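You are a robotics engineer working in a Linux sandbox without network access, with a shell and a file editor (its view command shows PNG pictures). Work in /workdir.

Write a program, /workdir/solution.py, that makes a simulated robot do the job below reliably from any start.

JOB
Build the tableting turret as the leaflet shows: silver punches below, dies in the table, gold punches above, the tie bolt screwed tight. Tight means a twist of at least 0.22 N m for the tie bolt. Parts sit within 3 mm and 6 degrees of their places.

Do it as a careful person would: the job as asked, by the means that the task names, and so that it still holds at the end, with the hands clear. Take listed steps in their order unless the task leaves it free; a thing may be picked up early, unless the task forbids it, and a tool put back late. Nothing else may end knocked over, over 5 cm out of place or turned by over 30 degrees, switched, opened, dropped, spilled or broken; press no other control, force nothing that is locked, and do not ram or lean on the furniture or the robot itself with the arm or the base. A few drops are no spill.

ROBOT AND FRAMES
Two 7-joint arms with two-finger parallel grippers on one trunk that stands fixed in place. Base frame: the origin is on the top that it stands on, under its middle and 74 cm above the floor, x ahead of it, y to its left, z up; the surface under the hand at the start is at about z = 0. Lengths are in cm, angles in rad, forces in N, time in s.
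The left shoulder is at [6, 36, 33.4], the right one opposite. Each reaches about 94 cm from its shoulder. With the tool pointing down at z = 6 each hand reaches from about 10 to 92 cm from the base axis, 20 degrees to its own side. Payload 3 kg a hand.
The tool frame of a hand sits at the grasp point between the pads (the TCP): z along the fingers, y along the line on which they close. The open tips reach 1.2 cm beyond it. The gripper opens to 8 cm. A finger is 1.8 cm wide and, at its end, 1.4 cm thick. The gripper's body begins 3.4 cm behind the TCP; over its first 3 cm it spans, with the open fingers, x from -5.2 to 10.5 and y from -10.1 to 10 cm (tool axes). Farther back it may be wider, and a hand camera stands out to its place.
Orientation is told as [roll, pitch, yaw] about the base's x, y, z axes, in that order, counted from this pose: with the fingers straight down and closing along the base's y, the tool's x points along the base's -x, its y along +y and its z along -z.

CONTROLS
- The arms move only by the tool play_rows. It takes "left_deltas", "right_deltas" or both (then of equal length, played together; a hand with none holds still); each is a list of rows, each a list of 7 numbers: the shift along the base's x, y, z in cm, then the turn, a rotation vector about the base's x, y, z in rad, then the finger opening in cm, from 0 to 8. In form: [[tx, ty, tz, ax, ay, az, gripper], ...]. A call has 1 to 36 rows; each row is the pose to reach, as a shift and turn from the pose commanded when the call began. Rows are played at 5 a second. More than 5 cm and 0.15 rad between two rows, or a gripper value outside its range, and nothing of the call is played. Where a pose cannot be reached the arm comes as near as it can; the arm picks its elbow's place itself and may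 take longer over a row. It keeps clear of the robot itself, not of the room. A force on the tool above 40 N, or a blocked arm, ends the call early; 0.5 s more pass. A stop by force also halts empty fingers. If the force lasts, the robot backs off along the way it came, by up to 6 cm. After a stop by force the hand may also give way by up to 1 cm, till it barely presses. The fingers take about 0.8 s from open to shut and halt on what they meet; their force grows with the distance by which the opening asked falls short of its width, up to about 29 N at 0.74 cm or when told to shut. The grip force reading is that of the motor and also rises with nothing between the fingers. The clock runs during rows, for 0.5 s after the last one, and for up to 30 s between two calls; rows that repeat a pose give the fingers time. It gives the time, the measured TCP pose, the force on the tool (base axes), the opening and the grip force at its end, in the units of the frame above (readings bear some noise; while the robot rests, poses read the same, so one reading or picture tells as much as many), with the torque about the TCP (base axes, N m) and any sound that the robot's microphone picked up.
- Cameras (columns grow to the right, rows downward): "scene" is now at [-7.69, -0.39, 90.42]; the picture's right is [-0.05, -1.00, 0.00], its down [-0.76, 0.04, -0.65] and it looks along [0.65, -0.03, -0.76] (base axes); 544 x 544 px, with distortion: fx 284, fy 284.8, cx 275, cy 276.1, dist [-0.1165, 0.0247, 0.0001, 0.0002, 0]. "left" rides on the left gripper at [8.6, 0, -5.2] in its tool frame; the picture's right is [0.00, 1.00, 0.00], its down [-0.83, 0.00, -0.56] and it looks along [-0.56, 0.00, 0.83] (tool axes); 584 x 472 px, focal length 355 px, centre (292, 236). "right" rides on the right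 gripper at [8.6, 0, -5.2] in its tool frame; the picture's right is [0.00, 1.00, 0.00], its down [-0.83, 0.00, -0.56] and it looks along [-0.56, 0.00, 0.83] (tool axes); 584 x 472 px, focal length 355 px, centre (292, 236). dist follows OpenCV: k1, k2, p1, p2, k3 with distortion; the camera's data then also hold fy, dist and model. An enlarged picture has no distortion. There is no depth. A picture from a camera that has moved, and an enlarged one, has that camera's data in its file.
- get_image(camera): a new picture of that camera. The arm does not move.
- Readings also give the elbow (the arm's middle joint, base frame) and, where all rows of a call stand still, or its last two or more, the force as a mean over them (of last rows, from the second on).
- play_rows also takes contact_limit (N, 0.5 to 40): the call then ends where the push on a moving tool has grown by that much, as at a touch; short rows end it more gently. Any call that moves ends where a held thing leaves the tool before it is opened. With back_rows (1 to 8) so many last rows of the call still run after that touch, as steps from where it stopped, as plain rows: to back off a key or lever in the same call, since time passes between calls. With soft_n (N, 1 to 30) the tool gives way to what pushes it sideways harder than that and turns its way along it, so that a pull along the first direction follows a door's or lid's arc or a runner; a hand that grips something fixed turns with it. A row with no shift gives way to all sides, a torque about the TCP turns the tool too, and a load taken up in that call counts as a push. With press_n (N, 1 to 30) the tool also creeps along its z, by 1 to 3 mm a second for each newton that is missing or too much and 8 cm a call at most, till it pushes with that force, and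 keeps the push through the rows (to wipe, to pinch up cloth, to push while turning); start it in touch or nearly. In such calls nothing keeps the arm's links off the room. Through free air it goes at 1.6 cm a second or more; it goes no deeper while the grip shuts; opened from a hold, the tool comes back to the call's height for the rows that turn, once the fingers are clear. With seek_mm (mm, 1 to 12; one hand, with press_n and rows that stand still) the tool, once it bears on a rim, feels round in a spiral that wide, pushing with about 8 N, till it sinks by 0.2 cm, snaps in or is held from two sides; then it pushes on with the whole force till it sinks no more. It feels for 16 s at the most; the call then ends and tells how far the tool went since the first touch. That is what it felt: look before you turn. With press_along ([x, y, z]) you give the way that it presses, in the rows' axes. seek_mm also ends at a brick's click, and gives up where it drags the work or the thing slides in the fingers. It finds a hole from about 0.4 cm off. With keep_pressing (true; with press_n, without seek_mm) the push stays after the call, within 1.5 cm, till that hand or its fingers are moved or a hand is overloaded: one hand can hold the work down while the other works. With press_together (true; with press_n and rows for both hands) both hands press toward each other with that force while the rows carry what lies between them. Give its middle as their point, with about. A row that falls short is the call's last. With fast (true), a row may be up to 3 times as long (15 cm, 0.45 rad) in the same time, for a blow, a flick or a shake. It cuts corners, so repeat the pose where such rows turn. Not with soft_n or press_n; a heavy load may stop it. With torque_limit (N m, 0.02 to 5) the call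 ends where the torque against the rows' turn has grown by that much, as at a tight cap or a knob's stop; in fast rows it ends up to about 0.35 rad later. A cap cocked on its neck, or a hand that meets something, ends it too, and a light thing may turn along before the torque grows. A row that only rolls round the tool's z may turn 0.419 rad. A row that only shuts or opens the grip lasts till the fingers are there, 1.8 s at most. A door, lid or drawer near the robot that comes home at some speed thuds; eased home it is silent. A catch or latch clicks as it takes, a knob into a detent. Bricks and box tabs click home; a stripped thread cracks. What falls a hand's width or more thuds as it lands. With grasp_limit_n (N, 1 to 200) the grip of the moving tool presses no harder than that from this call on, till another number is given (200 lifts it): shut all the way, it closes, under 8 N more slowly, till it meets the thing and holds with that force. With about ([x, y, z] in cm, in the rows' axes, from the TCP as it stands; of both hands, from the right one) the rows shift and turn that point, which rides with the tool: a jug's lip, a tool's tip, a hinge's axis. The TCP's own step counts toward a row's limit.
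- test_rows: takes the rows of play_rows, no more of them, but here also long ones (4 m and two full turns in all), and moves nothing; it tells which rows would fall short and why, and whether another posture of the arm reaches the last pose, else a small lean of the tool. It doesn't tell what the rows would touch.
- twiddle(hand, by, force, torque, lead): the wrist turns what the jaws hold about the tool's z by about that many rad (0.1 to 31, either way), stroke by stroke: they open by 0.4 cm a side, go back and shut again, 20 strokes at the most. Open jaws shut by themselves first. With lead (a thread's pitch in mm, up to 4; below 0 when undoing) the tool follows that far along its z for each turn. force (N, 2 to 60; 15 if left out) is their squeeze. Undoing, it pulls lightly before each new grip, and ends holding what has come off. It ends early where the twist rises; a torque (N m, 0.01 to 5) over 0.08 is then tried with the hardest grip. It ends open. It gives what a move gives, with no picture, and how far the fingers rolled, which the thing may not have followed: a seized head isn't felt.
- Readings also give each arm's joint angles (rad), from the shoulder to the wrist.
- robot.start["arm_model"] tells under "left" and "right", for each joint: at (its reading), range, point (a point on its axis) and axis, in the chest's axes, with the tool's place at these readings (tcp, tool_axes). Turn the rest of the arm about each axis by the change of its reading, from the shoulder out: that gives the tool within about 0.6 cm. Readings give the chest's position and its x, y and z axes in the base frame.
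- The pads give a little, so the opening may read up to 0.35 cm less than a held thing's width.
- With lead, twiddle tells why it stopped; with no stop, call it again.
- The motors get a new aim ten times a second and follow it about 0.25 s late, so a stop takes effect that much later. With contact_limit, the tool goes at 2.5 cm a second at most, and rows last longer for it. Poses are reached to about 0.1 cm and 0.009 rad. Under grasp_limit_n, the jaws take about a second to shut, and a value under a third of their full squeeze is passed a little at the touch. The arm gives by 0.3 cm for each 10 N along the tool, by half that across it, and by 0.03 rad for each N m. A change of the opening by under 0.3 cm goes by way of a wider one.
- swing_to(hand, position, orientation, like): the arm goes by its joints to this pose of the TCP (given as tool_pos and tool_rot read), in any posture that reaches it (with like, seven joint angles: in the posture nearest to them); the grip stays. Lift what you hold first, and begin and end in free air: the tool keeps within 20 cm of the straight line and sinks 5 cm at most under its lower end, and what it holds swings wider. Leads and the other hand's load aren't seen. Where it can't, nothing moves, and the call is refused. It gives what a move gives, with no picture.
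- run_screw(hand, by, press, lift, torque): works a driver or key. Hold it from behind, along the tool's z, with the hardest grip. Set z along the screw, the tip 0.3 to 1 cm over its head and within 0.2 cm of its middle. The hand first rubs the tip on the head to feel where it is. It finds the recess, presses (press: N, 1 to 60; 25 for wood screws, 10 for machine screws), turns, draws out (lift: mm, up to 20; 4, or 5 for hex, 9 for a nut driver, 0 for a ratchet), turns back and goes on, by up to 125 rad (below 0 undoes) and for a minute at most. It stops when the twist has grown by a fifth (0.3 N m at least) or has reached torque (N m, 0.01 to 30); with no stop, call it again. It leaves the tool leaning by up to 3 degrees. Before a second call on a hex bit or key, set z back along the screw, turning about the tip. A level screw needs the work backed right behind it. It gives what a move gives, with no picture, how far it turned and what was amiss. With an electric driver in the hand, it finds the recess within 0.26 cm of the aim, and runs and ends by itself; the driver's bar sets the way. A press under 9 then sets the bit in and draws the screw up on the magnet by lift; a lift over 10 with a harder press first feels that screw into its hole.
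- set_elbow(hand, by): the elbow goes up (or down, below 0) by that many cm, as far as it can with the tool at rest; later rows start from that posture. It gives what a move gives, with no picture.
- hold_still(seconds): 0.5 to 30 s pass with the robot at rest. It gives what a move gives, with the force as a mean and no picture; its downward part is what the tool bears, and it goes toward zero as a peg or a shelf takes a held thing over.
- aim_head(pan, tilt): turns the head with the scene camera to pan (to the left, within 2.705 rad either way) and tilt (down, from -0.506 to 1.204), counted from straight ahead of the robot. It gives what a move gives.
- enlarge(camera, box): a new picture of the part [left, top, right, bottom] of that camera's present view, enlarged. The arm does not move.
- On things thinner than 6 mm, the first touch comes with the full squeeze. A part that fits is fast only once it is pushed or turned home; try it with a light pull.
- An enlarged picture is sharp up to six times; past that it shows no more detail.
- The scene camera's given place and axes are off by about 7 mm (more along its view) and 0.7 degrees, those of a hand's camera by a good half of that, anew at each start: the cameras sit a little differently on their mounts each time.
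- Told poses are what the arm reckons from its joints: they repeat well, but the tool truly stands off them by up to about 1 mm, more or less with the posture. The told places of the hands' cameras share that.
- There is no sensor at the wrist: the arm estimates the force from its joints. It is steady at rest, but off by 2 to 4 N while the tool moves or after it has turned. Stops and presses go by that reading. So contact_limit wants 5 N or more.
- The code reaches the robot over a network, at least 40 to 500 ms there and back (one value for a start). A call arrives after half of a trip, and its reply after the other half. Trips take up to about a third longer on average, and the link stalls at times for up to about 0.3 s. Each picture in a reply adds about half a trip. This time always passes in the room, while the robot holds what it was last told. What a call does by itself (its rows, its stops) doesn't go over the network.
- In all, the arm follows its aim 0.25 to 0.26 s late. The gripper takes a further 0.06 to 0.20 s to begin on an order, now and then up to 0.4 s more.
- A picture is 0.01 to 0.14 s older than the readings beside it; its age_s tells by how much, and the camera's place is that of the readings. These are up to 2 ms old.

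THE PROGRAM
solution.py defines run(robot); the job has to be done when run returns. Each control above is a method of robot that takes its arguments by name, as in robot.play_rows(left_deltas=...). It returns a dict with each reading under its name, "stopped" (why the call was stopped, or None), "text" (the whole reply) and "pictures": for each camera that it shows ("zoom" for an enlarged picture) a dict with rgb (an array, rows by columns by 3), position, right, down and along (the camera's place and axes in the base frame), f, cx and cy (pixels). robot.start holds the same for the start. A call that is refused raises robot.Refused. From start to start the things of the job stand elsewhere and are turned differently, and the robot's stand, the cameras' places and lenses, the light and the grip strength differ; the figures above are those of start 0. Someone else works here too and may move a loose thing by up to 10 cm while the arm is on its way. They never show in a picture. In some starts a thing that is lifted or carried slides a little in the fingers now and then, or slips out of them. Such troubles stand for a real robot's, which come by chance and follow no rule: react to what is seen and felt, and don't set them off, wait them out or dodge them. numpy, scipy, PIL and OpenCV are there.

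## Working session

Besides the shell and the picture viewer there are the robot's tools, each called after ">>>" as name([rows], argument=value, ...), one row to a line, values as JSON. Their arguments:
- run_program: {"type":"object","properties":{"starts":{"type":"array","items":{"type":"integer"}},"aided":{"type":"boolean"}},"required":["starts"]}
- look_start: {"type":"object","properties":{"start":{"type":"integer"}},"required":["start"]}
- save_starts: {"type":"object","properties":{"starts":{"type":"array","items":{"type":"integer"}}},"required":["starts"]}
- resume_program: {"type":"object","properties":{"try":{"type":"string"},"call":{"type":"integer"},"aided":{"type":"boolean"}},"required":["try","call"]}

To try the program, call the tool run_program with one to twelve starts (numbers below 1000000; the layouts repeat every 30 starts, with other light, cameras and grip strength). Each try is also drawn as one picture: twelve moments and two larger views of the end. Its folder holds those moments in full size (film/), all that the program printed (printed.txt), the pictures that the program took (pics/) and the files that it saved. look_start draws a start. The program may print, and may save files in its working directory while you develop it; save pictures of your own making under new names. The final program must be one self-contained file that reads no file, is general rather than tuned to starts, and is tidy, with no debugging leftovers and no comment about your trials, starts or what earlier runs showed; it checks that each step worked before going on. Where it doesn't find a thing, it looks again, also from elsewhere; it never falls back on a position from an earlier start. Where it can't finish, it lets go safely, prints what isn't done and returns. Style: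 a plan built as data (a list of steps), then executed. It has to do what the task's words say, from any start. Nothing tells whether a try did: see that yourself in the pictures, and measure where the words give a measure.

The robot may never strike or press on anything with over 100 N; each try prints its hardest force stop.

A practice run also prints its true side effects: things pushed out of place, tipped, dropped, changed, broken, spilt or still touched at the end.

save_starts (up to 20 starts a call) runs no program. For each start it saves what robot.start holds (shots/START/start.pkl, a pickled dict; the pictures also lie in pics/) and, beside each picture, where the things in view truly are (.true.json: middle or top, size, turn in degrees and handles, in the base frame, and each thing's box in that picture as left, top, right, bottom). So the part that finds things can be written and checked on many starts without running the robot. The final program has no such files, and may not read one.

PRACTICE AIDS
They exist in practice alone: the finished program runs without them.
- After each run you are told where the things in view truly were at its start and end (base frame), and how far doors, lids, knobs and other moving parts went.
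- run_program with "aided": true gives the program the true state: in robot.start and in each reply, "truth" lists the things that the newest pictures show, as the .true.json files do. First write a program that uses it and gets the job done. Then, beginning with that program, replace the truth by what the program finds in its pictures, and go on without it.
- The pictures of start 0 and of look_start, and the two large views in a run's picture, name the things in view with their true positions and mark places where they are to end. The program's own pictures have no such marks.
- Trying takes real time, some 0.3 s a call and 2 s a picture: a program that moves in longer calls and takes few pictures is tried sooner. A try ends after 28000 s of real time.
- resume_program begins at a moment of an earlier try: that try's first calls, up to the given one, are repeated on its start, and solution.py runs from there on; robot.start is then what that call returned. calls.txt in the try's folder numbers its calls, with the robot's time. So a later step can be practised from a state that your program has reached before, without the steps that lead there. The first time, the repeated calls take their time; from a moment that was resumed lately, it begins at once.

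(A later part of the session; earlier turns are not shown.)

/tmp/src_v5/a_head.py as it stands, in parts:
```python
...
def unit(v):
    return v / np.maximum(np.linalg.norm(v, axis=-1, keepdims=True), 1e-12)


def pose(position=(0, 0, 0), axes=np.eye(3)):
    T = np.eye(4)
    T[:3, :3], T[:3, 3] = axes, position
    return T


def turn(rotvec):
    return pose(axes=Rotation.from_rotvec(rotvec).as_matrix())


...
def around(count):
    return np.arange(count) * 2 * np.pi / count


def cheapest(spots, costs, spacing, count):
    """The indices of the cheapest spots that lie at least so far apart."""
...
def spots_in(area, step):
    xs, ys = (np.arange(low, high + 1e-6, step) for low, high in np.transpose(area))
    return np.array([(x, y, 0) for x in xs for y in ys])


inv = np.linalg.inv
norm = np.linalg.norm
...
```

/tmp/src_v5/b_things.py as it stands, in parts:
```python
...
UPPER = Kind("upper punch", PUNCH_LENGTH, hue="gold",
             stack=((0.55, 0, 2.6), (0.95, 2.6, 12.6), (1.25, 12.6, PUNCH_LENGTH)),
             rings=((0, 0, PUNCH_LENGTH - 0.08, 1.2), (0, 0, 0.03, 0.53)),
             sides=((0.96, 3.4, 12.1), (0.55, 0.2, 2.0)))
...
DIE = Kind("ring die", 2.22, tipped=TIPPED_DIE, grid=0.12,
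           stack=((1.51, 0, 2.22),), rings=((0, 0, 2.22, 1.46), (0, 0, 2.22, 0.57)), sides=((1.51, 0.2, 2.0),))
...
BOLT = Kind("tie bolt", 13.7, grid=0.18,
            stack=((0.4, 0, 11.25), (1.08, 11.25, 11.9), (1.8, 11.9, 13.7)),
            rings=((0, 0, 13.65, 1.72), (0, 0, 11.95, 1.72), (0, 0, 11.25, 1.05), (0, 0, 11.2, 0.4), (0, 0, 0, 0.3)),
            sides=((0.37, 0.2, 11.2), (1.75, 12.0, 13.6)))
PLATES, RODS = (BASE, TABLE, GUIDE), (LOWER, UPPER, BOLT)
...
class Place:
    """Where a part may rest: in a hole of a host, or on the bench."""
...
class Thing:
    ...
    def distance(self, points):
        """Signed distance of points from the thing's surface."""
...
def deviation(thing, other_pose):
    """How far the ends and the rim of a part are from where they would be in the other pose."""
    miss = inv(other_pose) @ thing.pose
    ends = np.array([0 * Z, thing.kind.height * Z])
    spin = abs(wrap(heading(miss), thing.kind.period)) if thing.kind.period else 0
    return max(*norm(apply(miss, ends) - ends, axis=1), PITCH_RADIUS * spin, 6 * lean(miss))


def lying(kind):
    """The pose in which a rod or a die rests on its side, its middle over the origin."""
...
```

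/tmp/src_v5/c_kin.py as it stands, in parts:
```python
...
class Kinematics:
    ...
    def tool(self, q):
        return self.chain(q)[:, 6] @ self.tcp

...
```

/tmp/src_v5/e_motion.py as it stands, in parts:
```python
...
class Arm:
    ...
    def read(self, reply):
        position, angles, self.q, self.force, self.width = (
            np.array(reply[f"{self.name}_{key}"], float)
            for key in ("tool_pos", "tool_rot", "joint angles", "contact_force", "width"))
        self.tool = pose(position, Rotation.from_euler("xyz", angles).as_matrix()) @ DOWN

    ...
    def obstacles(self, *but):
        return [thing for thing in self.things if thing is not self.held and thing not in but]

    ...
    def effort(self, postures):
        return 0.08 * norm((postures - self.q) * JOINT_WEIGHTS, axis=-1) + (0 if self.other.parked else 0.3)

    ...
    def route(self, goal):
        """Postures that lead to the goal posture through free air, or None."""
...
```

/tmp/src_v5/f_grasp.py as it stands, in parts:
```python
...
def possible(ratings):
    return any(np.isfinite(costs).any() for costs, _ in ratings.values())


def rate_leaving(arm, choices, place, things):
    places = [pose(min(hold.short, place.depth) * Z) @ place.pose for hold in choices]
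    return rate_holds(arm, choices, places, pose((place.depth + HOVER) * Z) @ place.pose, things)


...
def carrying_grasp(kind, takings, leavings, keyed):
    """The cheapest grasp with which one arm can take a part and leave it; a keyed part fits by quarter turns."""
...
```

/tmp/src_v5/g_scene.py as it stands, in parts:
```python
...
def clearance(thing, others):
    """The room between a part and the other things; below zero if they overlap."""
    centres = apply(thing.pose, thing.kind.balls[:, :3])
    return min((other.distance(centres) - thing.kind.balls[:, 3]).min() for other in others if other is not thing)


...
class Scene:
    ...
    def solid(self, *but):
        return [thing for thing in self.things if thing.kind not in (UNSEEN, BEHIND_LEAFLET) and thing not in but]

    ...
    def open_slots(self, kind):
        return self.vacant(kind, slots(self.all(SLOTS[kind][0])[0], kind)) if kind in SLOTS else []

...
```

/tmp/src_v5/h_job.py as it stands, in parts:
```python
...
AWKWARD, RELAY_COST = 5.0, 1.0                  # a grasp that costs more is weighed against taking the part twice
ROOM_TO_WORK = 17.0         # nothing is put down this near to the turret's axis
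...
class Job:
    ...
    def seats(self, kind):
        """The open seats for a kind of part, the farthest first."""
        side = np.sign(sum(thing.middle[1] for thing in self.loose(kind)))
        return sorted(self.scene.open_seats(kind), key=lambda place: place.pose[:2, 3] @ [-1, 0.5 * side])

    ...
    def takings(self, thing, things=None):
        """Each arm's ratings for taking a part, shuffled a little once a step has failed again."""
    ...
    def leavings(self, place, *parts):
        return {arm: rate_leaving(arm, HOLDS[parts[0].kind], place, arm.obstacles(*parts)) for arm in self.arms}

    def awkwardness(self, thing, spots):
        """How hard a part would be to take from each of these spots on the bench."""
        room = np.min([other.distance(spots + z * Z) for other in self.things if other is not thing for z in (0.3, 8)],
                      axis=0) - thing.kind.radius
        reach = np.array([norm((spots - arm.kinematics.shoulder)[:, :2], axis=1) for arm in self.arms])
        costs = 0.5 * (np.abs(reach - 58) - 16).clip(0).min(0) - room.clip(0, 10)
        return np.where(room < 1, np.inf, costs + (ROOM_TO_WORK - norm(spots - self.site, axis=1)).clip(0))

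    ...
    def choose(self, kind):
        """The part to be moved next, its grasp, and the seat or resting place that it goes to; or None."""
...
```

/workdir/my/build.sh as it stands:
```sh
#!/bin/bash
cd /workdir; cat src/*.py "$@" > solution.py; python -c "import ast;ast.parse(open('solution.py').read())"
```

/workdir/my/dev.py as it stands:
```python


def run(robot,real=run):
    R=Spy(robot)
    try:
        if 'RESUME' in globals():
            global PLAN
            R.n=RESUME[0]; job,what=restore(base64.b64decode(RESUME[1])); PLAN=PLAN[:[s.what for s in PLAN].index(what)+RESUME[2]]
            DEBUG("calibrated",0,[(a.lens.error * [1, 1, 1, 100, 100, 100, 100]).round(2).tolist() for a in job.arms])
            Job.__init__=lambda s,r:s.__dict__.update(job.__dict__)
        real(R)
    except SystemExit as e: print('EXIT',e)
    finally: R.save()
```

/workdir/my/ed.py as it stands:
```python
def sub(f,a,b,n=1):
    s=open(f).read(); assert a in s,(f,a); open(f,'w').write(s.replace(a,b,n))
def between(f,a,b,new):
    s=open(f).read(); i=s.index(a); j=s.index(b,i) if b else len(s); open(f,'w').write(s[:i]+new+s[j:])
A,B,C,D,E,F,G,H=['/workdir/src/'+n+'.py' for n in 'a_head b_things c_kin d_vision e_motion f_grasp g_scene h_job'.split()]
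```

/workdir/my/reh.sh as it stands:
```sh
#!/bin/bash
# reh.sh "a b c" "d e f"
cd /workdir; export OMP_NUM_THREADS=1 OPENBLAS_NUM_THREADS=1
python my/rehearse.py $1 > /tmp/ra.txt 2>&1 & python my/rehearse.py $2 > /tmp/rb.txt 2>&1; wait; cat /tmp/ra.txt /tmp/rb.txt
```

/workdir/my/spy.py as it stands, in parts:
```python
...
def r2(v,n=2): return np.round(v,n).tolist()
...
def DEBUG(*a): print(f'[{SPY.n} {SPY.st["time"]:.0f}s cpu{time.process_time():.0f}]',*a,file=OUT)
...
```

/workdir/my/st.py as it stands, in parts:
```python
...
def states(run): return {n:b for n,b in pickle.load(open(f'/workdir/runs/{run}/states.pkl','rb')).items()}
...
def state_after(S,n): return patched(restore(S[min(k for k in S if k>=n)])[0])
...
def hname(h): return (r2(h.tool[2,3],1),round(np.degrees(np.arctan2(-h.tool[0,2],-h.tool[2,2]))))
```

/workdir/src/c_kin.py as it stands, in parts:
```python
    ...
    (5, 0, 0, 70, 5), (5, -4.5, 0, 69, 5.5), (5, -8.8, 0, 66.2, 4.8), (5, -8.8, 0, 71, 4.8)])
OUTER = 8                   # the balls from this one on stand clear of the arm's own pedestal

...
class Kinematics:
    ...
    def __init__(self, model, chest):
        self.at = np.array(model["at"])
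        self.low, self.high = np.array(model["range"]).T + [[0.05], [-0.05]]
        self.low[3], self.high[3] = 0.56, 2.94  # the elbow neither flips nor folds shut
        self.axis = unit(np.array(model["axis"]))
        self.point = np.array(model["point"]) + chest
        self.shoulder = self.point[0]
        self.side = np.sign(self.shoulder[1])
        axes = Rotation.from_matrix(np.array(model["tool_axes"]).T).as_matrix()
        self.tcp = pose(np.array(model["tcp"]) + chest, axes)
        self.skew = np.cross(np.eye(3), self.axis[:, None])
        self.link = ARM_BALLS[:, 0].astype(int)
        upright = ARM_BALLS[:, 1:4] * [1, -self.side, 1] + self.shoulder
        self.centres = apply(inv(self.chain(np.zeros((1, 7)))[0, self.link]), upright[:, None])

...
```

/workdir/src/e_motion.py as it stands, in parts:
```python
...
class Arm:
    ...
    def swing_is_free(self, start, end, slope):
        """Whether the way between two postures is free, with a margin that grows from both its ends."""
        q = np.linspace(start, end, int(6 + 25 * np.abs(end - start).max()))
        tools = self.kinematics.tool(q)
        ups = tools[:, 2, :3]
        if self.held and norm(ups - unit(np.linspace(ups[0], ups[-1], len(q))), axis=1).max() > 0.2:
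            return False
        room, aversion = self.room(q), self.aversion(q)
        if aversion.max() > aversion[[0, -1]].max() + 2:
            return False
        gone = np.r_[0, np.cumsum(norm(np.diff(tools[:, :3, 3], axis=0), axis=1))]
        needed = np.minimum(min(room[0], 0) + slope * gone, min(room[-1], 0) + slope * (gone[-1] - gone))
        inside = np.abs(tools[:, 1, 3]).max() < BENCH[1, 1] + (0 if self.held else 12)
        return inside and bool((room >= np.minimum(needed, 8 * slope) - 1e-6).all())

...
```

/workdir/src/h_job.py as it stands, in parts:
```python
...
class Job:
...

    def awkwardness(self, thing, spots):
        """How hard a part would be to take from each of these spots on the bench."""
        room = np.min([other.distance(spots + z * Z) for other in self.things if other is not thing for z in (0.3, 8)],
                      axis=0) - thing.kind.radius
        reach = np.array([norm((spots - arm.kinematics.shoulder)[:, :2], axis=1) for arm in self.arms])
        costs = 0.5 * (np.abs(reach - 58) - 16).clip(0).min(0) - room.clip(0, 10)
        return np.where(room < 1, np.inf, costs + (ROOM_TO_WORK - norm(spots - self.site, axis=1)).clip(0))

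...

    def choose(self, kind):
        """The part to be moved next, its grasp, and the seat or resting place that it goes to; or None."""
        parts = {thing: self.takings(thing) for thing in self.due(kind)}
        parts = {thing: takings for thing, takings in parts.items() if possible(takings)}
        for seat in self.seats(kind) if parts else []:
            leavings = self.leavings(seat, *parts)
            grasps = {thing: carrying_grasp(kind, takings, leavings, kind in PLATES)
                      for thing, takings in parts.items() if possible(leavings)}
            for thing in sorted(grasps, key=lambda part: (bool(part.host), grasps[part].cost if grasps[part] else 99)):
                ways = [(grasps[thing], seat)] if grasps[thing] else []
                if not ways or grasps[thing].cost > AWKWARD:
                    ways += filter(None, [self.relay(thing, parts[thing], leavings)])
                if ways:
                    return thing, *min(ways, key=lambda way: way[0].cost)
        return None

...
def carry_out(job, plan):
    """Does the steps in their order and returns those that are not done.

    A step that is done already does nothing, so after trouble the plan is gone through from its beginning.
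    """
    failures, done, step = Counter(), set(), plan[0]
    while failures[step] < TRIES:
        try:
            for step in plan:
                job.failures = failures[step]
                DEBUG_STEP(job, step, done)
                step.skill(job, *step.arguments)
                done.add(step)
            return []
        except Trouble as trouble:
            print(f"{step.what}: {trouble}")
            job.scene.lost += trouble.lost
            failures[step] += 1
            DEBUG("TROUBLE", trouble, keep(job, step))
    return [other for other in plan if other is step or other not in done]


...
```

```bash
cd /workdir; export OMP_NUM_THREADS=1 OPENBLAS_NUM_THREADS=1; cat > /tmp/e.py <<'E'
exec(open('/workdir/my/ed.py').read())
sub(E,'''        ups = tools[:, 2, :3]
        if self.held and norm(ups - unit(np.linspace(ups[0], ups[-1], len(q))), axis=1).max() > 0.2:
            return False
''','''        tips = norm(tools[:, 2, :3] - unit(np.linspace(*tools[[0, -1], 2, :3], len(q))), axis=1)
        if self.held and (tips > np.clip((q[:, 3] - STRETCHED) / 4, 0.025, 0.2)).any():
            return False                        # a load stays level, the more so on a stretched arm
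''')
sub(C,"self.low[3], self.high[3] = 0.56, 2.94  # the elbow neither flips nor folds shut","self.low[3], self.high[3] = STRETCHED, FOLDED")
sub(C,"OUTER = 8  ","STRETCHED, FOLDED = 0.56, 2.94      # within these angles the elbow neither flips nor shuts\nOUTER = 8  ")
between(H,"    def awkwardness(","    def choose(",'''    def awkwardness(self, thing, spots, for_both=False):
        """How hard a part would be to take from each of these spots on the bench, for one hand or for both."""
        room = np.min([other.distance(spots + z * Z) for other in self.things if other is not thing for z in (0.3, 8)],
                      axis=0) - thing.kind.radius
        reach = np.array([norm((spots - arm.kinematics.shoulder)[:, :2], axis=1) for arm in self.arms])
        strain = (np.abs(reach - 58) - 16).clip(0)
        costs = (strain.max(0) if for_both else 0.5 * strain.min(0)) - room.clip(0, 10)
        return np.where(room < 1, np.inf, costs + (ROOM_TO_WORK - norm(spots - self.site, axis=1)).clip(0))

    def resting_places(self, thing):
        """Free places where a part can be put down and taken up anew or by the other hand, the handiest first."""
        spots = spots_in(self.scene.zone + [[6, 10], [-6, -10]], 2)
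        spots = spots[norm(spots - self.site, axis=1) > ROOM_TO_WORK]
        way = 0.05 * norm(spots - thing.middle, axis=1)
        spots = spots[cheapest(spots, way + self.awkwardness(thing, spots), 8, 10)
                      + cheapest(spots, way + self.awkwardness(thing, spots, True), 5, 6)]
        rests = [] if thing.kind in (BOLT, UPPER) else [pose()]
        rests += [turn(angle * Z) @ lying(thing.kind) for angle in around(4) if thing.kind not in PLATES]
        places = [Place(pose(spot) @ rest) for spot in spots for rest in rests
                  if clearance(Thing(thing.kind, pose(spot) @ rest), self.scene.solid(thing)) > 1]
        holes = self.scene.open_slots(thing.kind)
        return holes + places if thing.kind is UPPER else places + holes

    def relay(self, thing, takings, leavings=None):
        """A grasp and a new resting place for a part, such that it can go on from there to be left so; or None."""
        for place in self.resting_places(thing) if possible(takings) else []:
            if deviation(thing, place.pose) < 2:
                continue
            grasp = carrying_grasp(thing.kind, takings, self.leavings(place, thing), False)
            if grasp and leavings:
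                others = [other for other in self.things if other is not thing]
                retakings = self.takings(Thing(thing.kind, place.pose, place), others)
                onward = carrying_grasp(thing.kind, retakings, leavings, thing.kind in PLATES)
                grasp = onward and replace(grasp, cost=grasp.cost + RELAY_COST + onward.cost)
            if grasp:
                return grasp, place
        return None

''')
sub(H,'''        except Trouble as trouble:
            print(f"{step.what}: {trouble}")
            job.scene.lost += trouble.lost
''','''        except Exception as trouble:
            DEBUG("UNEXPECTED" * (not isinstance(trouble, Trouble)), "" if isinstance(trouble, Trouble) else traceback.format_exc())
            print(f"{step.what}: {trouble}")
            job.scene.lost += getattr(trouble, "lost", ())
''')
E
python /tmp/e.py; cat my/spy.py; cat > /tmp/a.py <<'E'
exec(open('/workdir/my/st.py').read())
for n in (180,196):
    j=state_after(states('030_start71'),n); t=time.time()
    th,g,p=j.choose(DIE); print(g.arm.name,g.cost,hname(g.hold),p.pose[:3,3],time.time()-t)
E
python /tmp/a.py
```

```text
import pickle,time,traceback
KN={k.name:k for k in (BASE,TABLE,GUIDE,LOWER,UPPER,DIE,BOLT)}
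def r2(v,n=2): return np.round(v,n).tolist()
SPY=None; OFFLINE='S0' in globals(); OUT=None if OFFLINE else open('debug.txt','w',1)
def DEBUG(*a): print(f'[{SPY.n} {SPY.st["time"]:.0f}s cpu{time.process_time():.0f}]',*a,file=OUT)
class Spy:
    def __init__(s,r):
        global SPY; SPY=s
        s.r=r; s.start=r.start; s.Refused=r.Refused; s.truth=r.start.get('truth'); s.log=[]; s.n=0; s.st=r.start
    def __getattr__(s,k):
        def f(**a):
            s.n+=1
            try: r=getattr(s.r,k)(**a)
            except s.Refused as e:
                s.log.append((k,a,str(e))); raise
            if r.get('truth') is not None and k=='get_image': s.truth=r['truth']
            s.log.append((k,a,r if k=='get_image' else {x:v for x,v in r.items() if x!='pictures'}))
            if 'time' in r and k!='get_image':
                s.st=r
                ex=[l[:150] for l in r['text'].split('\n') if l and not l.startswith(('left_','right_','time','chest','head pan','left joints','right joints')) and 'as much as was asked' not in l]
                if ex: DEBUG('    #',k,ex)
            return r
        return f
    def true(s,thing,truth=None):
        c=[t for t in truth or s.truth or [] if t['name']==thing.kind.name]
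        if not c: return None
        t=min(c,key=lambda t:norm(t['centre']-thing.middle))
        return 'off',r2(thing.middle-t['centre']),'tilt',t['tilt'],*(['yaw',round(np.degrees(wrap(heading(thing.pose)-np.radians(t['yaw']),QUARTER)),1)] if thing.kind.period else [])
    def save(s):
        if not OFFLINE: pickle.dump(dict(start=s.start,log=s.log),open('log.pkl','wb')); pickle.dump(STATES,open('states.pkl','wb'))
import io,zlib,base64
class Keeper(pickle.Pickler):
    def persistent_id(s,o):
        if isinstance(o,Spy): return 'SPY'
        if isinstance(o,Kind): return [k for k,v in globals().items() if v is o][0]
        if isinstance(o,type) and globals().get(o.__name__) is o and o is not Rotation: return o.__name__
class Loader(pickle.Unpickler):
    def persistent_load(s,k): return globals()[k]
STATES={}
def keep(job,step):
    f=io.BytesIO(); Keeper(f).dump((job,step.what)); STATES.setdefault(SPY.n,zlib.compress(f.getvalue())); return ''
def DEBUG_STEP(job,step,done):
    if step not in done: DEBUG("STEP",step.what,keep(job,step))
def restore(b): return Loader(io.BytesIO(zlib.decompress(b))).load()
right 6.908350181914245 (2.7, -41) [ 67.04496403 -12.           0.        ] 16.33377432823181
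right 3.162632219738307 (2.4, 0) [ 67.04496403 -12.           0.        ] 13.530945777893066
```

```bash
cd /workdir; export OMP_NUM_THREADS=1 OPENBLAS_NUM_THREADS=1; cat > /tmp/a.py <<'E'
exec(open('/workdir/my/st.py').read())
for run,n,lift in (('030_start78',191,188),('030_start64',211,210)):
    D=pickle.load(open(f'/workdir/runs/{run}/log.pkl','rb'))
    j=state_after(states(run),n); arm=j.arms[1]; arm.read(D['log'][lift-1][2]); del D
    arm.held.pose=arm.tool@inv(arm.grip)
    place=j.seats(DIE)[0]
    costs, postures = (rated[0] for rated in rate_leaving(arm, [arm.hold], place, arm.obstacles()))
    costs += 1.5 * arm.effort(postures[:, 2]); t=time.time()
    way=arm.route(postures[costs.argmin(),2])
    print(run,time.time()-t); print(r2(arm.q)); 
    for q in way: print(r2(q),r2(arm.kinematics.tool(q[None])[0,:3,3],0))
E
python /tmp/a.py; my/reh.sh "11 18" "4 3"
```

```text
030_start78 1.996295690536499
[0.05, 1.23, 0.04, 1.01, -0.17, 0.39, -2.94]
[0.13, 0.98, 0.04, 1.18, -0.55, 0.6, -2.2] [89.0, -25.0, 15.0]
[0.29, 0.56, 0.04, 1.29, -0.48, 1.41, -1.19] [75.0, -22.0, 34.0]
[0.36, -0.07, -0.12, 1.76, 0.19, 1.87, 0.39] [49.0, -21.0, 47.0]
[0.41, 0.6, 0.0, 1.59, 0.66, 0.82, 1.58] [71.0, -1.0, 21.0]
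030_start64 1.8684589862823486
[-0.11, 1.36, 0.41, 0.85, -1.38, 0.45, -1.9]
[-0.1, 0.46, 0.58, 1.35, -0.92, 1.72, -1.1] [71.0, -28.0, 43.0]
[-0.37, 0.19, 0.61, 1.49, 0.03, 2.22, 0.19] [50.0, -27.0, 47.0]
[0.18, 0.7, 0.0, 1.42, 0.75, 1.39, 0.97] [70.0, -11.0, 21.0]
== 11 The turret is built.
    ['drag [-9.5, -5.5]'] 287 calls 90 s tbL15(1.0) lpL0(0.6) lpL0(0.5) lpL0(0.5) lpL15(0.9) dtR0(0.9) rdR0(1.3) rdR0(1.4) rdR0(1.2) rdR55(7.6) rdR0(0.9) pgL15(1.4) tbL45(1.5) upR15(1.1) upR0(0.4) upL0(1.1) upL0(0.5)
== 18 The turret is built.
    ['drag [-4.5, 2.0]'] 278 calls 82 s tbL0(0.7) lpL0(0.4) lpL15(0.8) lpR0(0.9) lpR0(0.7) dtR0(0.4) rdR0(1.3) rdR15(2.1) rdR30(1.9) rdR45(4.9) pgL15(1.4) tbL75(1.4) upL15(1.1) upL0(0.7) upL0(0.7) upL0(0.6)
== 4 The turret is built.
    ['drag [-2.0, -0.5]'] 282 calls 52 s tbL0(0.7) lpL15(0.7) lpL0(0.3) lpL15(0.9) lpR0(0.9) dtR55(5.3) rdR0(1.2) rdR15(1.5) rdR45(3.4) rdR45(3.3) pgL30(1.9) tbL45(4.8) upR15(1.1) upR0(0.4) upR0(0.6) upR0(0.7)
== 3 The turret is built.
    ['drag [-11.5, -3.5]'] 286 calls 79 s tbL30(1.5) lpL15(0.9) lpL0(0.4) lpL15(0.8) lpL15(0.8) dtR0(0.9) rdR0(1.2) rdR0(1.1) rdR0(1.1) rdR0(1.1) pgL15(1.4) tbL105(8.2) tbL75(1.2) upR15(1.1) upR0(0.4) upR15(1.2) upR0(0.4)
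```

```bash
cd /workdir; my/build.sh my/spy.py my/dev.py; df -h /workdir | tail -1
```

```text
/dev/vda        252G  7.1G   75G   9% /
```

>>> run_program(starts=[71,50,51,52,53,55,74,43,58,40,62,63], aided=true)

```text
start 71: the program ran to its end; ended at 880 s after 336 calls; force stops 0; side effects: none; picture: runs/031_start71/film.png
truly, at the start (base frame, cm): turret base middle [81.9, 5.0, 6.6], turned -86.0 degrees; die table middle [72.6, -14.7, 3.9], turned -95.0 degrees; punch guide middle [84.7, 24.6, 2.2], turned -70.0 degrees; lower punch middle [57.9, -28.8, 7.5], turned 101.0 degrees; ring die middle [58.4, -37.3, 1.1], turned 71.0 degrees; upper punch middle [61.4, 5.9, 7.5], turned 87.0 degrees; lower punch middle [56.9, -23.4, 7.5], turned 101.0 degrees; ring die middle [69.5, -24.9, 1.1], turned 153.0 degrees; upper punch middle [61.7, 11.3, 7.5], turned 87.0 degrees; lower punch middle [55.8, -18.0, 7.5], turned 101.0 degrees; ring die middle [63.6, -49.1, 1.1], turned -102.0 degrees; upper punch middle [62.0, 16.8, 7.5], turned 87.0 degrees; lower punch middle [54.8, -12.6, 7.5], turned 101.0 degrees; ring die middle [88.3, -6.5, 1.1], turned -90.0 degrees; upper punch middle [62.3, 22.3, 7.5], turned 87.0 degrees; tie bolt middle [49.7, 27.3, 1.2], turned 154.0 degrees
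truly, at the end (base frame, cm): turret base middle [73.0, 4.5, 6.6], turned -88.0 degrees; die table middle [73.0, 4.5, 16.3], turned -177.0 degrees; punch guide middle [73.0, 4.4, 21.6], turned -86.0 degrees; lower punch middle [69.3, 4.3, 7.9], turned 2.0 degrees; upper punch middle [69.2, 4.2, 21.2], turned 128.0 degrees; lower punch middle [73.2, 0.7, 7.9], turned 120.0 degrees; upper punch middle [73.2, 0.6, 21.2], turned 60.0 degrees; ring die middle [73.2, 0.7, 14.3], turned -71.0 degrees; upper punch middle [76.8, 4.7, 21.2], turned -28.0 degrees; lower punch middle [72.8, 8.3, 7.9], turned 153.0 degrees; ring die middle [69.3, 4.2, 14.3], turned -146.0 degrees; upper punch middle [72.8, 8.2, 21.2], turned 82.0 degrees; tie bolt middle [73.0, 4.5, 19.3], turned -14.0 degrees
The turret is built.

start 50: the program ran to its end; ended at 1138 s after 448 calls; force stops 0; side effects: none; picture: runs/031_start50/film.png
truly, at the start (base frame, cm): turret base middle [86.5, -1.2, 6.6], turned 85.0 degrees; die table middle [73.9, -17.6, 3.9], turned 93.0 degrees; punch guide middle [75.2, 18.9, 2.2], turned 167.0 degrees; lower punch middle [59.0, -25.8, 7.5], turned 86.0 degrees; ring die middle [87.0, -21.3, 1.1], turned -95.0 degrees; upper punch middle [57.4, 0.0, 7.5], turned 92.0 degrees; lower punch middle [59.4, -20.3, 7.5], turned 86.0 degrees; ring die middle [74.8, 3.8, 1.1], turned -159.0 degrees; upper punch middle [57.2, 5.5, 7.5], turned 92.0 degrees; lower punch middle [59.8, -14.8, 7.5], turned 86.0 degrees; ring die middle [65.7, -50.4, 1.1], turned 119.0 degrees; upper punch middle [57.1, 11.0, 7.5], turned 92.0 degrees; lower punch middle [60.2, -9.4, 7.5], turned 86.0 degrees; ring die middle [71.2, -37.7, 1.5], turned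 179.0 degrees; upper punch middle [56.9, 16.5, 7.5], turned 92.0 degrees; tie bolt middle [56.1, 33.7, 1.2], turned -60.0 degrees
truly, at the end (base frame, cm): turret base middle [74.3, -6.2, 6.6], turned 83.0 degrees; die table middle [74.3, -6.2, 16.3], turned 82.0 degrees; punch guide middle [74.3, -6.2, 21.6], turned 170.0 degrees; lower punch middle [73.8, -9.9, 7.9], turned 98.0 degrees; ring die middle [74.9, -2.4, 14.3], turned 167.0 degrees; upper punch middle [70.6, -5.6, 21.2], turned -39.0 degrees; lower punch middle [78.1, -6.7, 7.9], turned 114.0 degrees; ring die middle [73.8, -10.0, 14.3], turned 56.0 degrees; upper punch middle [78.1, -6.8, 21.2], turned -159.0 degrees; lower punch middle [74.8, -2.4, 7.9], turned 68.0 degrees; ring die middle [70.6, -5.7, 14.3], turned 37.0 degrees; upper punch middle [73.7, -10.0, 21.2], turned 47.0 degrees; lower punch middle [70.6, -5.7, 7.9], turned 115.0 degrees; ring die middle [78.1, -6.7, 14.3], turned -163.0 degrees; upper punch middle [75.0, -2.5, 21.2], turned 36.0 degrees; tie bolt middle [74.3, -6.2, 19.3], turned -33.0 degrees
fit the die table: the die table slipped out of the right hand
fit ring die 2 of 4: the ring die slipped out of the right hand
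The turret is built.

start 51: the program ran to its end; ended at 714 s after 315 calls; force stops 0; side effects: none; picture: runs/031_start51/film.png
truly, at the start (base frame, cm): turret base middle [76.8, -1.3, 6.6], turned -166.0 degrees; die table middle [80.0, -19.8, 3.9], turned -97.0 degrees; punch guide middle [87.3, 17.5, 2.2], turned 71.0 degrees; lower punch middle [60.5, -28.3, 7.5], turned 86.0 degrees; ring die middle [93.8, -31.4, 1.1], turned 141.0 degrees; upper punch middle [62.5, -2.0, 7.5], turned 102.0 degrees; lower punch middle [60.9, -22.8, 7.5], turned 86.0 degrees; ring die middle [53.4, -13.2, 1.1], turned 103.0 degrees; upper punch middle [61.4, 3.4, 7.5], turned 102.0 degrees; lower punch middle [61.2, -17.3, 7.5], turned 86.0 degrees; ring die middle [59.8, -42.7, 1.1], turned -166.0 degrees; upper punch middle [60.2, 8.8, 7.5], turned 102.0 degrees; lower punch middle [61.6, -11.8, 7.5], turned 86.0 degrees; ring die middle [51.7, -32.6, 1.1], turned -122.0 degrees; upper punch middle [59.1, 14.2, 7.5], turned 102.0 degrees; tie bolt middle [62.4, 33.8, 1.2], turned -159.0 degrees
truly, at the end (base frame, cm): turret base middle [74.4, -6.1, 6.6], turned -164.0 degrees; die table middle [74.4, -6.1, 16.3], turned -74.0 degrees; punch guide middle [74.4, -6.2, 21.6], turned 15.0 degrees; lower punch middle [70.7, -7.2, 7.9], turned 92.0 degrees; upper punch middle [70.7, -7.1, 21.2], turned 107.0 degrees; lower punch middle [78.1, -5.1, 7.9], turned 123.0 degrees; upper punch middle [78.0, -5.1, 21.2], turned -153.0 degrees; lower punch middle [73.4, -2.5, 7.9], turned 136.0 degrees; upper punch middle [75.4, -9.8, 21.2], turned 77.0 degrees; lower punch middle [75.4, -9.8, 7.9], turned 179.0 degrees; ring die middle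 [75.4, -9.8, 14.3], turned 148.0 degrees; upper punch middle [73.4, -2.5, 21.2], turned 72.0 degrees; tie bolt middle [74.4, -6.1, 19.3], turned 55.0 degrees
The turret is built.

start 52: the program ran to its end; ended at 1571 s after 649 calls; force stops 0; side effects: none; picture: runs/031_start52/film.png
truly, at the start (base frame, cm): turret base middle [82.7, -2.8, 6.6], turned 86.0 degrees; die table middle [76.8, -19.6, 3.9], turned 102.0 degrees; punch guide middle [72.8, 13.4, 2.2], turned 17.0 degrees; lower punch middle [59.2, -32.1, 7.5], turned 106.0 degrees; ring die middle [76.2, -30.7, 1.5], turned -48.0 degrees; upper punch middle [57.3, -6.5, 7.5], turned 97.0 degrees; lower punch middle [57.8, -26.8, 7.5], turned 106.0 degrees; ring die middle [65.1, -48.2, 1.1], turned 11.0 degrees; upper punch middle [56.6, -1.0, 7.5], turned 97.0 degrees; lower punch middle [56.3, -21.5, 7.5], turned 106.0 degrees; ring die middle [94.5, -43.0, 1.1], turned 120.0 degrees; upper punch middle [55.9, 4.5, 7.5], turned 97.0 degrees; lower punch middle [54.8, -16.2, 7.5], turned 106.0 degrees; ring die middle [52.7, -40.1, 1.1], turned -7.0 degrees; upper punch middle [55.3, 9.9, 7.5], turned 97.0 degrees; tie bolt middle [77.1, 26.6, 1.2], turned -8.0 degrees
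truly, at the end (base frame, cm): turret base middle [73.6, -5.0, 6.6], turned 84.0 degrees; die table middle [73.6, -5.1, 16.3], turned 174.0 degrees; punch guide middle [73.6, -5.0, 21.6], turned 84.0 degrees; lower punch middle [69.8, -4.6, 7.9], turned 114.0 degrees; upper punch middle [57.3, -6.5, 7.5], turned 97.0 degrees; lower punch middle [77.4, -5.4, 7.9], turned 144.0 degrees; upper punch middle [56.6, -1.0, 7.5], turned 97.0 degrees; lower punch middle [74.0, -1.2, 7.9], turned 56.0 degrees; ring die middle [69.8, -4.7, 14.3], turned 84.0 degrees; upper punch middle [55.9, 4.5, 7.5], turned 97.0 degrees; lower punch middle [73.2, -8.8, 7.9], turned -173.0 degrees; upper punch middle [55.3, 9.9, 7.5], turned 97.0 degrees; tie bolt middle [73.1, -8.0, 21.8], turned 94.0 degrees
fit lower punch 2 of 4: the lower punch slipped out of the left hand
fit the die table: the die table slipped out of the right hand
fit the die table: the die table is not where it should be
fit the tie bolt: the tie bolt could not be found
find the parts: the tie bolt could not be found
find the parts: the tie bolt could not be found
find the parts: the tie bolt could not be found
find the parts: the tie bolt could not be found
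find the parts: the tie bolt could not be found
find the parts: the tie bolt could not be found
Not done: find the parts; fit the tie bolt; screw the tie bolt tight; fit upper punch 1 of 4; fit upper punch 2 of 4; fit upper punch 3 of 4; fit upper punch 4 of 4; check the upper punches

start 53: the program ran to its end; ended at 776 s after 322 calls; force stops 0; side effects: none; picture: runs/031_start53/film.png
truly, at the start (base frame, cm): turret base middle [74.5, -3.0, 6.6], turned 90.0 degrees; die table middle [72.1, -19.0, 3.9], turned 95.0 degrees; punch guide middle [86.9, 14.2, 2.2], turned -57.0 degrees; lower punch middle [57.8, -25.3, 7.5], turned 101.0 degrees; ring die middle [63.1, -34.4, 1.1], turned 95.0 degrees; upper punch middle [59.6, 1.0, 7.5], turned 99.0 degrees; lower punch middle [56.8, -19.9, 7.5], turned 101.0 degrees; ring die middle [78.3, -39.2, 1.5], turned -5.0 degrees; upper punch middle [58.8, 6.5, 7.5], turned 99.0 degrees; lower punch middle [55.8, -14.5, 7.5], turned 101.0 degrees; ring die middle [86.4, -43.9, 1.1], turned 87.0 degrees; upper punch middle [57.9, 11.9, 7.5], turned 99.0 degrees; lower punch middle [54.8, -9.1, 7.5], turned 101.0 degrees; ring die middle [93.2, -24.4, 1.1], turned 175.0 degrees; upper punch middle [57.1, 17.4, 7.5], turned 99.0 degrees; tie bolt middle [73.0, 23.6, 1.2], turned -8.0 degrees
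truly, at the end (base frame, cm): turret base middle [72.6, -3.5, 6.6], turned 91.0 degrees; die table middle [72.7, -3.5, 16.2], turned 91.0 degrees; punch guide middle [72.6, -3.5, 21.6], turned -89.0 degrees; upper punch middle [68.8, -3.6, 21.2], turned 87.0 degrees; lower punch middle [72.6, 0.3, 7.9], turned 130.0 degrees; upper punch middle [76.4, -3.4, 21.2], turned -164.0 degrees; lower punch middle [72.7, -7.3, 7.9], turned 120.0 degrees; upper punch middle [72.7, -7.3, 21.2], turned 75.0 degrees; lower punch middle [68.8, -3.5, 7.9], turned 93.0 degrees; ring die middle [68.8, -3.6, 14.3], turned 132.0 degrees; upper punch middle [72.5, 0.3, 21.2], turned 75.0 degrees; tie bolt middle [72.6, -3.5, 19.3], turned -7.0 degrees
fit the die table: the die table is not where it should be
The turret is built.

start 55: the program ran to its end; ended at 775 s after 315 calls; force stops 0; side effects: none; picture: runs/031_start55/film.png
truly, at the start (base frame, cm): turret base middle [74.5, -3.0, 6.6], turned 90.0 degrees; die table middle [75.0, -19.5, 3.9], turned 102.0 degrees; punch guide middle [73.2, 12.5, 2.2], turned 101.0 degrees; lower punch middle [58.3, -32.5, 7.5], turned 76.0 degrees; ring die middle [87.8, -28.3, 1.1], turned 28.0 degrees; upper punch middle [59.0, -3.8, 7.5], turned 92.0 degrees; lower punch middle [59.7, -27.1, 7.5], turned 76.0 degrees; ring die middle [93.9, -32.8, 1.1], turned -155.0 degrees; upper punch middle [58.9, 1.7, 7.5], turned 92.0 degrees; lower punch middle [61.0, -21.8, 7.5], turned 76.0 degrees; ring die middle [46.8, -28.2, 1.1], turned -175.0 degrees; upper punch middle [58.7, 7.2, 7.5], turned 92.0 degrees; lower punch middle [62.4, -16.5, 7.5], turned 76.0 degrees; ring die middle [65.5, -46.3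, 1.1], turned 25.0 degrees; upper punch middle [58.5, 12.7, 7.5], turned 92.0 degrees; tie bolt middle [73.6, 27.0, 1.2], turned 88.0 degrees
truly, at the end (base frame, cm): turret base middle [74.5, -3.0, 6.6], turned 90.0 degrees; die table middle [74.4, -3.0, 16.2], turned 90.0 degrees; punch guide middle [74.4, -3.0, 21.6], turned 90.0 degrees; lower punch middle [70.7, -3.0, 7.9], turned 77.0 degrees; upper punch middle [70.7, -3.0, 21.2], turned 48.0 degrees; lower punch middle [74.4, -6.8, 7.9], turned 62.0 degrees; ring die middle [70.7, -3.0, 14.3], turned 174.0 degrees; upper punch middle [74.5, 0.8, 21.2], turned 49.0 degrees; lower punch middle [74.4, 0.8, 7.9], turned 59.0 degrees; upper punch middle [74.4, -6.8, 21.2], turned 94.0 degrees; upper punch middle [78.3, -3.0, 21.2], turned 42.0 degrees; tie bolt middle [74.5, -3.0, 19.3], turned -55.0 degrees
fit upper punch 1 of 4: the upper punch slipped out of the right hand
The turret is built.

start 74: the program ran to its end; ended at 832 s after 334 calls; force stops 0; side effects: none; picture: runs/031_start74/film.png
truly, at the start (base frame, cm): turret base middle [19.0, -1.0, 6.6], turned 140.0 degrees; die table middle [19.1, 18.3, 3.9], turned -89.0 degrees; punch guide middle [24.6, -19.6, 2.2], turned 102.0 degrees; lower punch middle [39.6, 35.5, 7.5], turned -93.0 degrees; ring die middle [7.4, 23.0, 1.1], turned 82.0 degrees; upper punch middle [39.1, 0.3, 7.5], turned -92.0 degrees; lower punch middle [39.3, 30.1, 7.5], turned -93.0 degrees; ring die middle [47.5, 24.9, 1.1], turned -108.0 degrees; upper punch middle [38.9, -5.2, 7.5], turned -92.0 degrees; lower punch middle [39.0, 24.6, 7.5], turned -93.0 degrees; ring die middle [40.1, 47.0, 1.1], turned 91.0 degrees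; upper punch middle [38.7, -10.7, 7.5], turned -92.0 degrees; lower punch middle [38.6, 19.1, 7.5], turned -93.0 degrees; ring die middle [57.5, 25.6, 1.1], turned 134.0 degrees; upper punch middle [38.6, -16.2, 7.5], turned -92.0 degrees; tie bolt middle [38.6, -38.3, 1.2], turned -114.0 degrees
truly, at the end (base frame, cm): turret base middle [19.0, -1.0, 6.6], turned 140.0 degrees; die table middle [19.0, -1.0, 16.2], turned 50.0 degrees; punch guide middle [19.0, -1.1, 21.6], turned 140.0 degrees; lower punch middle [16.0, 1.4, 7.9], turned -132.0 degrees; ring die middle [16.1, 1.4, 14.3], turned 157.0 degrees; upper punch middle [21.4, 1.8, 21.2], turned -115.0 degrees; lower punch middle [16.5, -3.9, 7.9], turned -57.0 degrees; upper punch middle [21.9, -3.5, 21.2], turned -63.0 degrees; upper punch middle [16.6, -4.0, 21.2], turned -148.0 degrees; ring die middle [16.5, -4.0, 14.3], turned -70.0 degrees; upper punch middle [16.1, 1.4, 21.2], turned -54.0 degrees; tie bolt middle [19.0, -1.0, 19.3], turned 158.0 degrees
The turret is built.

start 43: the program ran to its end; ended at 890 s after 333 calls; force stops 0; side effects: none; picture: runs/031_start43/film.png
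truly, at the start (base frame, cm): turret base middle [26.0, -2.9, 6.6], turned -95.0 degrees; die table middle [25.0, 14.5, 3.9], turned -78.0 degrees; punch guide middle [19.3, -23.5, 2.2], turned 117.0 degrees; lower punch middle [43.6, 25.4, 7.5], turned -90.0 degrees; ring die middle [11.1, -3.0, 1.1], turned -158.0 degrees; upper punch middle [45.3, 1.1, 7.5], turned -94.0 degrees; lower punch middle [43.6, 19.9, 7.5], turned -90.0 degrees; ring die middle [12.2, 15.1, 1.1], turned 137.0 degrees; upper punch middle [44.9, -4.4, 7.5], turned -94.0 degrees; lower punch middle [43.6, 14.4, 7.5], turned -90.0 degrees; ring die middle [14.0, 23.0, 1.1], turned 12.0 degrees; upper punch middle [44.5, -9.8, 7.5], turned -94.0 degrees; lower punch middle [43.5, 8.9, 7.5], turned -90.0 degrees; ring die middle [39.9, 38.2, 1.1], turned 122.0 degrees; upper punch middle [44.1, -15.3, 7.5], turned -94.0 degrees; tie bolt middle [40.0, -32.9, 1.2], turned -174.0 degrees
truly, at the end (base frame, cm): turret base middle [26.0, -2.9, 6.6], turned -95.0 degrees; die table middle [26.0, -3.0, 16.2], turned -96.0 degrees; punch guide middle [26.0, -3.0, 21.6], turned 86.0 degrees; lower punch middle [22.3, -2.6, 7.9], turned -173.0 degrees; upper punch middle [29.8, -3.3, 21.2], turned -169.0 degrees; lower punch middle [26.4, 0.8, 7.9], turned -127.0 degrees; ring die middle [22.2, -2.6, 14.3], turned 58.0 degrees; upper punch middle [22.2, -2.7, 21.2], turned -165.0 degrees; ring die middle [26.4, 0.8, 14.3], turned 136.0 degrees; upper punch middle [25.7, -6.7, 21.2], turned -105.0 degrees; upper punch middle [26.4, 0.8, 21.2], turned -83.0 degrees; tie bolt middle [26.0, -2.9, 19.3], turned -175.0 degrees
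fit ring die 3 of 4: the ring die is not where it should be
The turret is built.

start 58: the program ran to its end; ended at 796 s after 317 calls; force stops 0; side effects: none; picture: runs/031_start58/film.png
truly, at the start (base frame, cm): turret base middle [78.6, 2.4, 6.6], turned -93.0 degrees; die table middle [82.7, -19.1, 3.9], turned -91.0 degrees; punch guide middle [80.0, 20.4, 2.2], turned -144.0 degrees; lower punch middle [61.5, -32.4, 7.5], turned 89.0 degrees; ring die middle [71.8, -10.0, 1.1], turned 62.0 degrees; upper punch middle [64.5, 0.1, 7.5], turned 110.0 degrees; lower punch middle [61.6, -26.9, 7.5], turned 89.0 degrees; ring die middle [51.6, -29.1, 1.1], turned 64.0 degrees; upper punch middle [62.7, 5.3, 7.5], turned 110.0 degrees; lower punch middle [61.7, -21.4, 7.5], turned 89.0 degrees; ring die middle [85.7, -34.2, 1.1], turned -164.0 degrees; upper punch middle [60.8, 10.5, 7.5], turned 110.0 degrees; lower punch middle [61.8, -15.9, 7.5], turned 89.0 degrees; ring die middle [56.4, -7.8, 1.1], turned -175.0 degrees; upper punch middle [58.9, 15.6, 7.5], turned 110.0 degrees; tie bolt middle [60.2, 22.0, 6.8], turned 79.0 degrees
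truly, at the end (base frame, cm): turret base middle [74.6, 7.3, 6.6], turned -97.0 degrees; die table middle [74.6, 7.3, 16.3], turned -98.0 degrees; punch guide middle [74.6, 7.3, 21.6], turned 172.0 degrees; lower punch middle [70.8, 7.7, 7.9], turned 83.0 degrees; upper punch middle [78.4, 6.8, 21.2], turned 22.0 degrees; lower punch middle [74.2, 3.5, 7.9], turned 40.0 degrees; ring die middle [70.8, 7.8, 14.3], turned -107.0 degrees; upper punch middle [75.1, 11.0, 21.2], turned 43.0 degrees; lower punch middle [75.1, 11.1, 7.9], turned 70.0 degrees; ring die middle [74.1, 3.5, 14.3], turned -112.0 degrees; upper punch middle [74.1, 3.5, 21.2], turned 70.0 degrees; upper punch middle [70.8, 7.8, 21.2], turned 144.0 degrees; tie bolt middle [74.6, 7.3, 19.3], turned 91.0 degrees
The turret is built.

start 40: the program ran to its end; ended at 861 s after 342 calls; force stops 0; side effects: none; picture: runs/031_start40/film.png
truly, at the start (base frame, cm): turret base middle [24.8, -7.4, 6.6], turned -92.0 degrees; die table middle [28.8, 9.6, 3.9], turned -74.0 degrees; punch guide middle [22.6, -29.0, 2.2], turned -164.0 degrees; lower punch middle [44.1, 22.7, 7.5], turned -90.0 degrees; ring die middle [8.4, 9.8, 1.1], turned -11.0 degrees; upper punch middle [38.5, -16.7, 7.5], turned -92.0 degrees; lower punch middle [44.2, 17.2, 7.5], turned -90.0 degrees; ring die middle [36.1, 32.0, 1.1], turned 115.0 degrees; upper punch middle [38.3, -22.2, 7.5], turned -92.0 degrees; lower punch middle [44.2, 11.7, 7.5], turned -90.0 degrees; ring die middle [15.2, 3.6, 1.1], turned -6.0 degrees; upper punch middle [38.1, -27.7, 7.5], turned -92.0 degrees; lower punch middle [44.2, 6.2, 7.5], turned -90.0 degrees; ring die middle [27.4, 28.2, 1.5], turned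 146.0 degrees; upper punch middle [37.9, -33.2, 7.5], turned -92.0 degrees; tie bolt middle [45.9, -29.9, 1.2], turned 175.0 degrees
truly, at the end (base frame, cm): turret base middle [24.8, -7.4, 6.6], turned -92.0 degrees; die table middle [24.8, -7.5, 16.3], turned -93.0 degrees; punch guide middle [24.8, -7.5, 21.6], turned 87.0 degrees; lower punch middle [21.0, -7.3, 7.9], turned 173.0 degrees; ring die middle [25.0, -3.7, 14.3], turned 45.0 degrees; upper punch middle [28.6, -7.7, 21.2], turned -26.0 degrees; lower punch middle [25.0, -3.7, 7.9], turned -120.0 degrees; upper punch middle [25.0, -3.7, 21.2], turned -117.0 degrees; upper punch middle [24.6, -11.3, 21.2], turned -97.0 degrees; ring die middle [21.0, -7.3, 14.3], turned 41.0 degrees; upper punch middle [21.0, -7.3, 21.2], turned -171.0 degrees; tie bolt middle [24.8, -7.4, 19.3], turned -136.0 degrees
The turret is built.

start 62: the program ran to its end; ended at 863 s after 347 calls; force stops 0; side effects: none; picture: runs/031_start62/film.png
truly, at the start (base frame, cm): turret base middle [77.4, -1.1, 6.6], turned 99.0 degrees; die table middle [75.5, -18.6, 3.9], turned 105.0 degrees; punch guide middle [86.2, 23.6, 2.2], turned 95.0 degrees; lower punch middle [60.2, -31.2, 7.5], turned 82.0 degrees; ring die middle [88.6, -13.1, 1.1], turned -167.0 degrees; upper punch middle [60.9, -3.5, 7.5], turned 88.0 degrees; lower punch middle [61.0, -25.8, 7.5], turned 82.0 degrees; ring die middle [86.7, -36.1, 1.1], turned -91.0 degrees; upper punch middle [61.1, 2.0, 7.5], turned 88.0 degrees; lower punch middle [61.8, -20.3, 7.5], turned 82.0 degrees; ring die middle [73.9, -36.6, 1.5], turned -60.0 degrees; upper punch middle [61.3, 7.5, 7.5], turned 88.0 degrees; lower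 punch middle [62.5, -14.9, 7.5], turned 82.0 degrees; ring die middle [51.3, -37.1, 1.1], turned -132.0 degrees; upper punch middle [61.5, 13.0, 7.5], turned 88.0 degrees; tie bolt middle [59.0, 33.4, 1.2], turned -2.0 degrees
truly, at the end (base frame, cm): turret base middle [73.9, 5.2, 6.6], turned 100.0 degrees; die table middle [73.9, 5.2, 16.2], turned -169.0 degrees; punch guide middle [73.9, 5.3, 21.6], turned 10.0 degrees; lower punch middle [70.2, 4.5, 7.9], turned 89.0 degrees; upper punch middle [77.6, 5.9, 21.2], turned 9.0 degrees; lower punch middle [74.6, 1.6, 7.9], turned 70.0 degrees; ring die middle [74.6, 1.5, 14.3], turned -23.0 degrees; upper punch middle [70.2, 4.6, 21.2], turned 111.0 degrees; lower punch middle [73.3, 9.0, 7.9], turned 69.0 degrees; upper punch middle [73.2, 9.0, 21.2], turned 53.0 degrees; ring die middle [70.2, 4.6, 14.3], turned 58.0 degrees; upper punch middle [74.6, 1.5, 21.2], turned -178.0 degrees; tie bolt middle [73.9, 5.2, 19.3], turned 11.0 degrees
bring the turret base within reach: the turret base is not where it should be
fit the punch guide: the punch guide slipped out of the left hand
The turret is built.

start 63: the program ran to its end; ended at 793 s after 328 calls; force stops 0; side effects: none; picture: runs/031_start63/film.png
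truly, at the start (base frame, cm): turret base middle [85.9, -1.0, 6.6], turned 84.0 degrees; die table middle [75.5, -18.5, 3.9], turned 111.0 degrees; punch guide middle [80.8, 20.4, 2.2], turned -91.0 degrees; lower punch middle [55.0, -28.7, 7.5], turned 80.0 degrees; ring die middle [81.3, -37.9, 1.5], turned 148.0 degrees; upper punch middle [65.1, 4.2, 7.5], turned 83.0 degrees; lower punch middle [56.0, -23.3, 7.5], turned 80.0 degrees; ring die middle [78.0, -32.0, 1.5], turned 105.0 degrees; upper punch middle [65.8, 9.7, 7.5], turned 83.0 degrees; lower punch middle [56.9, -17.9, 7.5], turned 80.0 degrees; ring die middle [65.3, -47.6, 1.1], turned 50.0 degrees; upper punch middle [66.4, 15.1, 7.5], turned 83.0 degrees; lower punch middle [57.9, -12.5, 7.5], turned 80.0 degrees; ring die middle [59.0, -35.9, 1.1], turned 103.0 degrees; upper punch middle [67.1, 20.6, 7.5], turned 83.0 degrees; tie bolt middle [58.2, 18.3, 1.2], turned -2.0 degrees
truly, at the end (base frame, cm): turret base middle [75.1, -3.9, 6.6], turned 81.0 degrees; die table middle [75.1, -3.8, 16.3], turned 81.0 degrees; punch guide middle [75.0, -3.8, 21.6], turned -100.0 degrees; lower punch middle [71.3, -3.2, 7.9], turned 138.0 degrees; upper punch middle [71.3, -3.2, 21.2], turned 81.0 degrees; lower punch middle [75.6, -0.1, 7.9], turned 77.0 degrees; upper punch middle [74.4, -7.5, 21.2], turned 80.0 degrees; lower punch middle [78.8, -4.5, 7.9], turned 174.0 degrees; ring die middle [74.4, -7.5, 14.3], turned 86.0 degrees; upper punch middle [78.8, -4.5, 21.2], turned 35.0 degrees; lower punch middle [74.5, -7.6, 7.9], turned 172.0 degrees; ring die middle [71.3, -3.2, 14.3], turned 127.0 degrees; upper punch middle [75.7, -0.1, 21.2], turned 96.0 degrees; tie bolt middle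 [75.1, -3.9, 19.3], turned -86.0 degrees
The turret is built.
```

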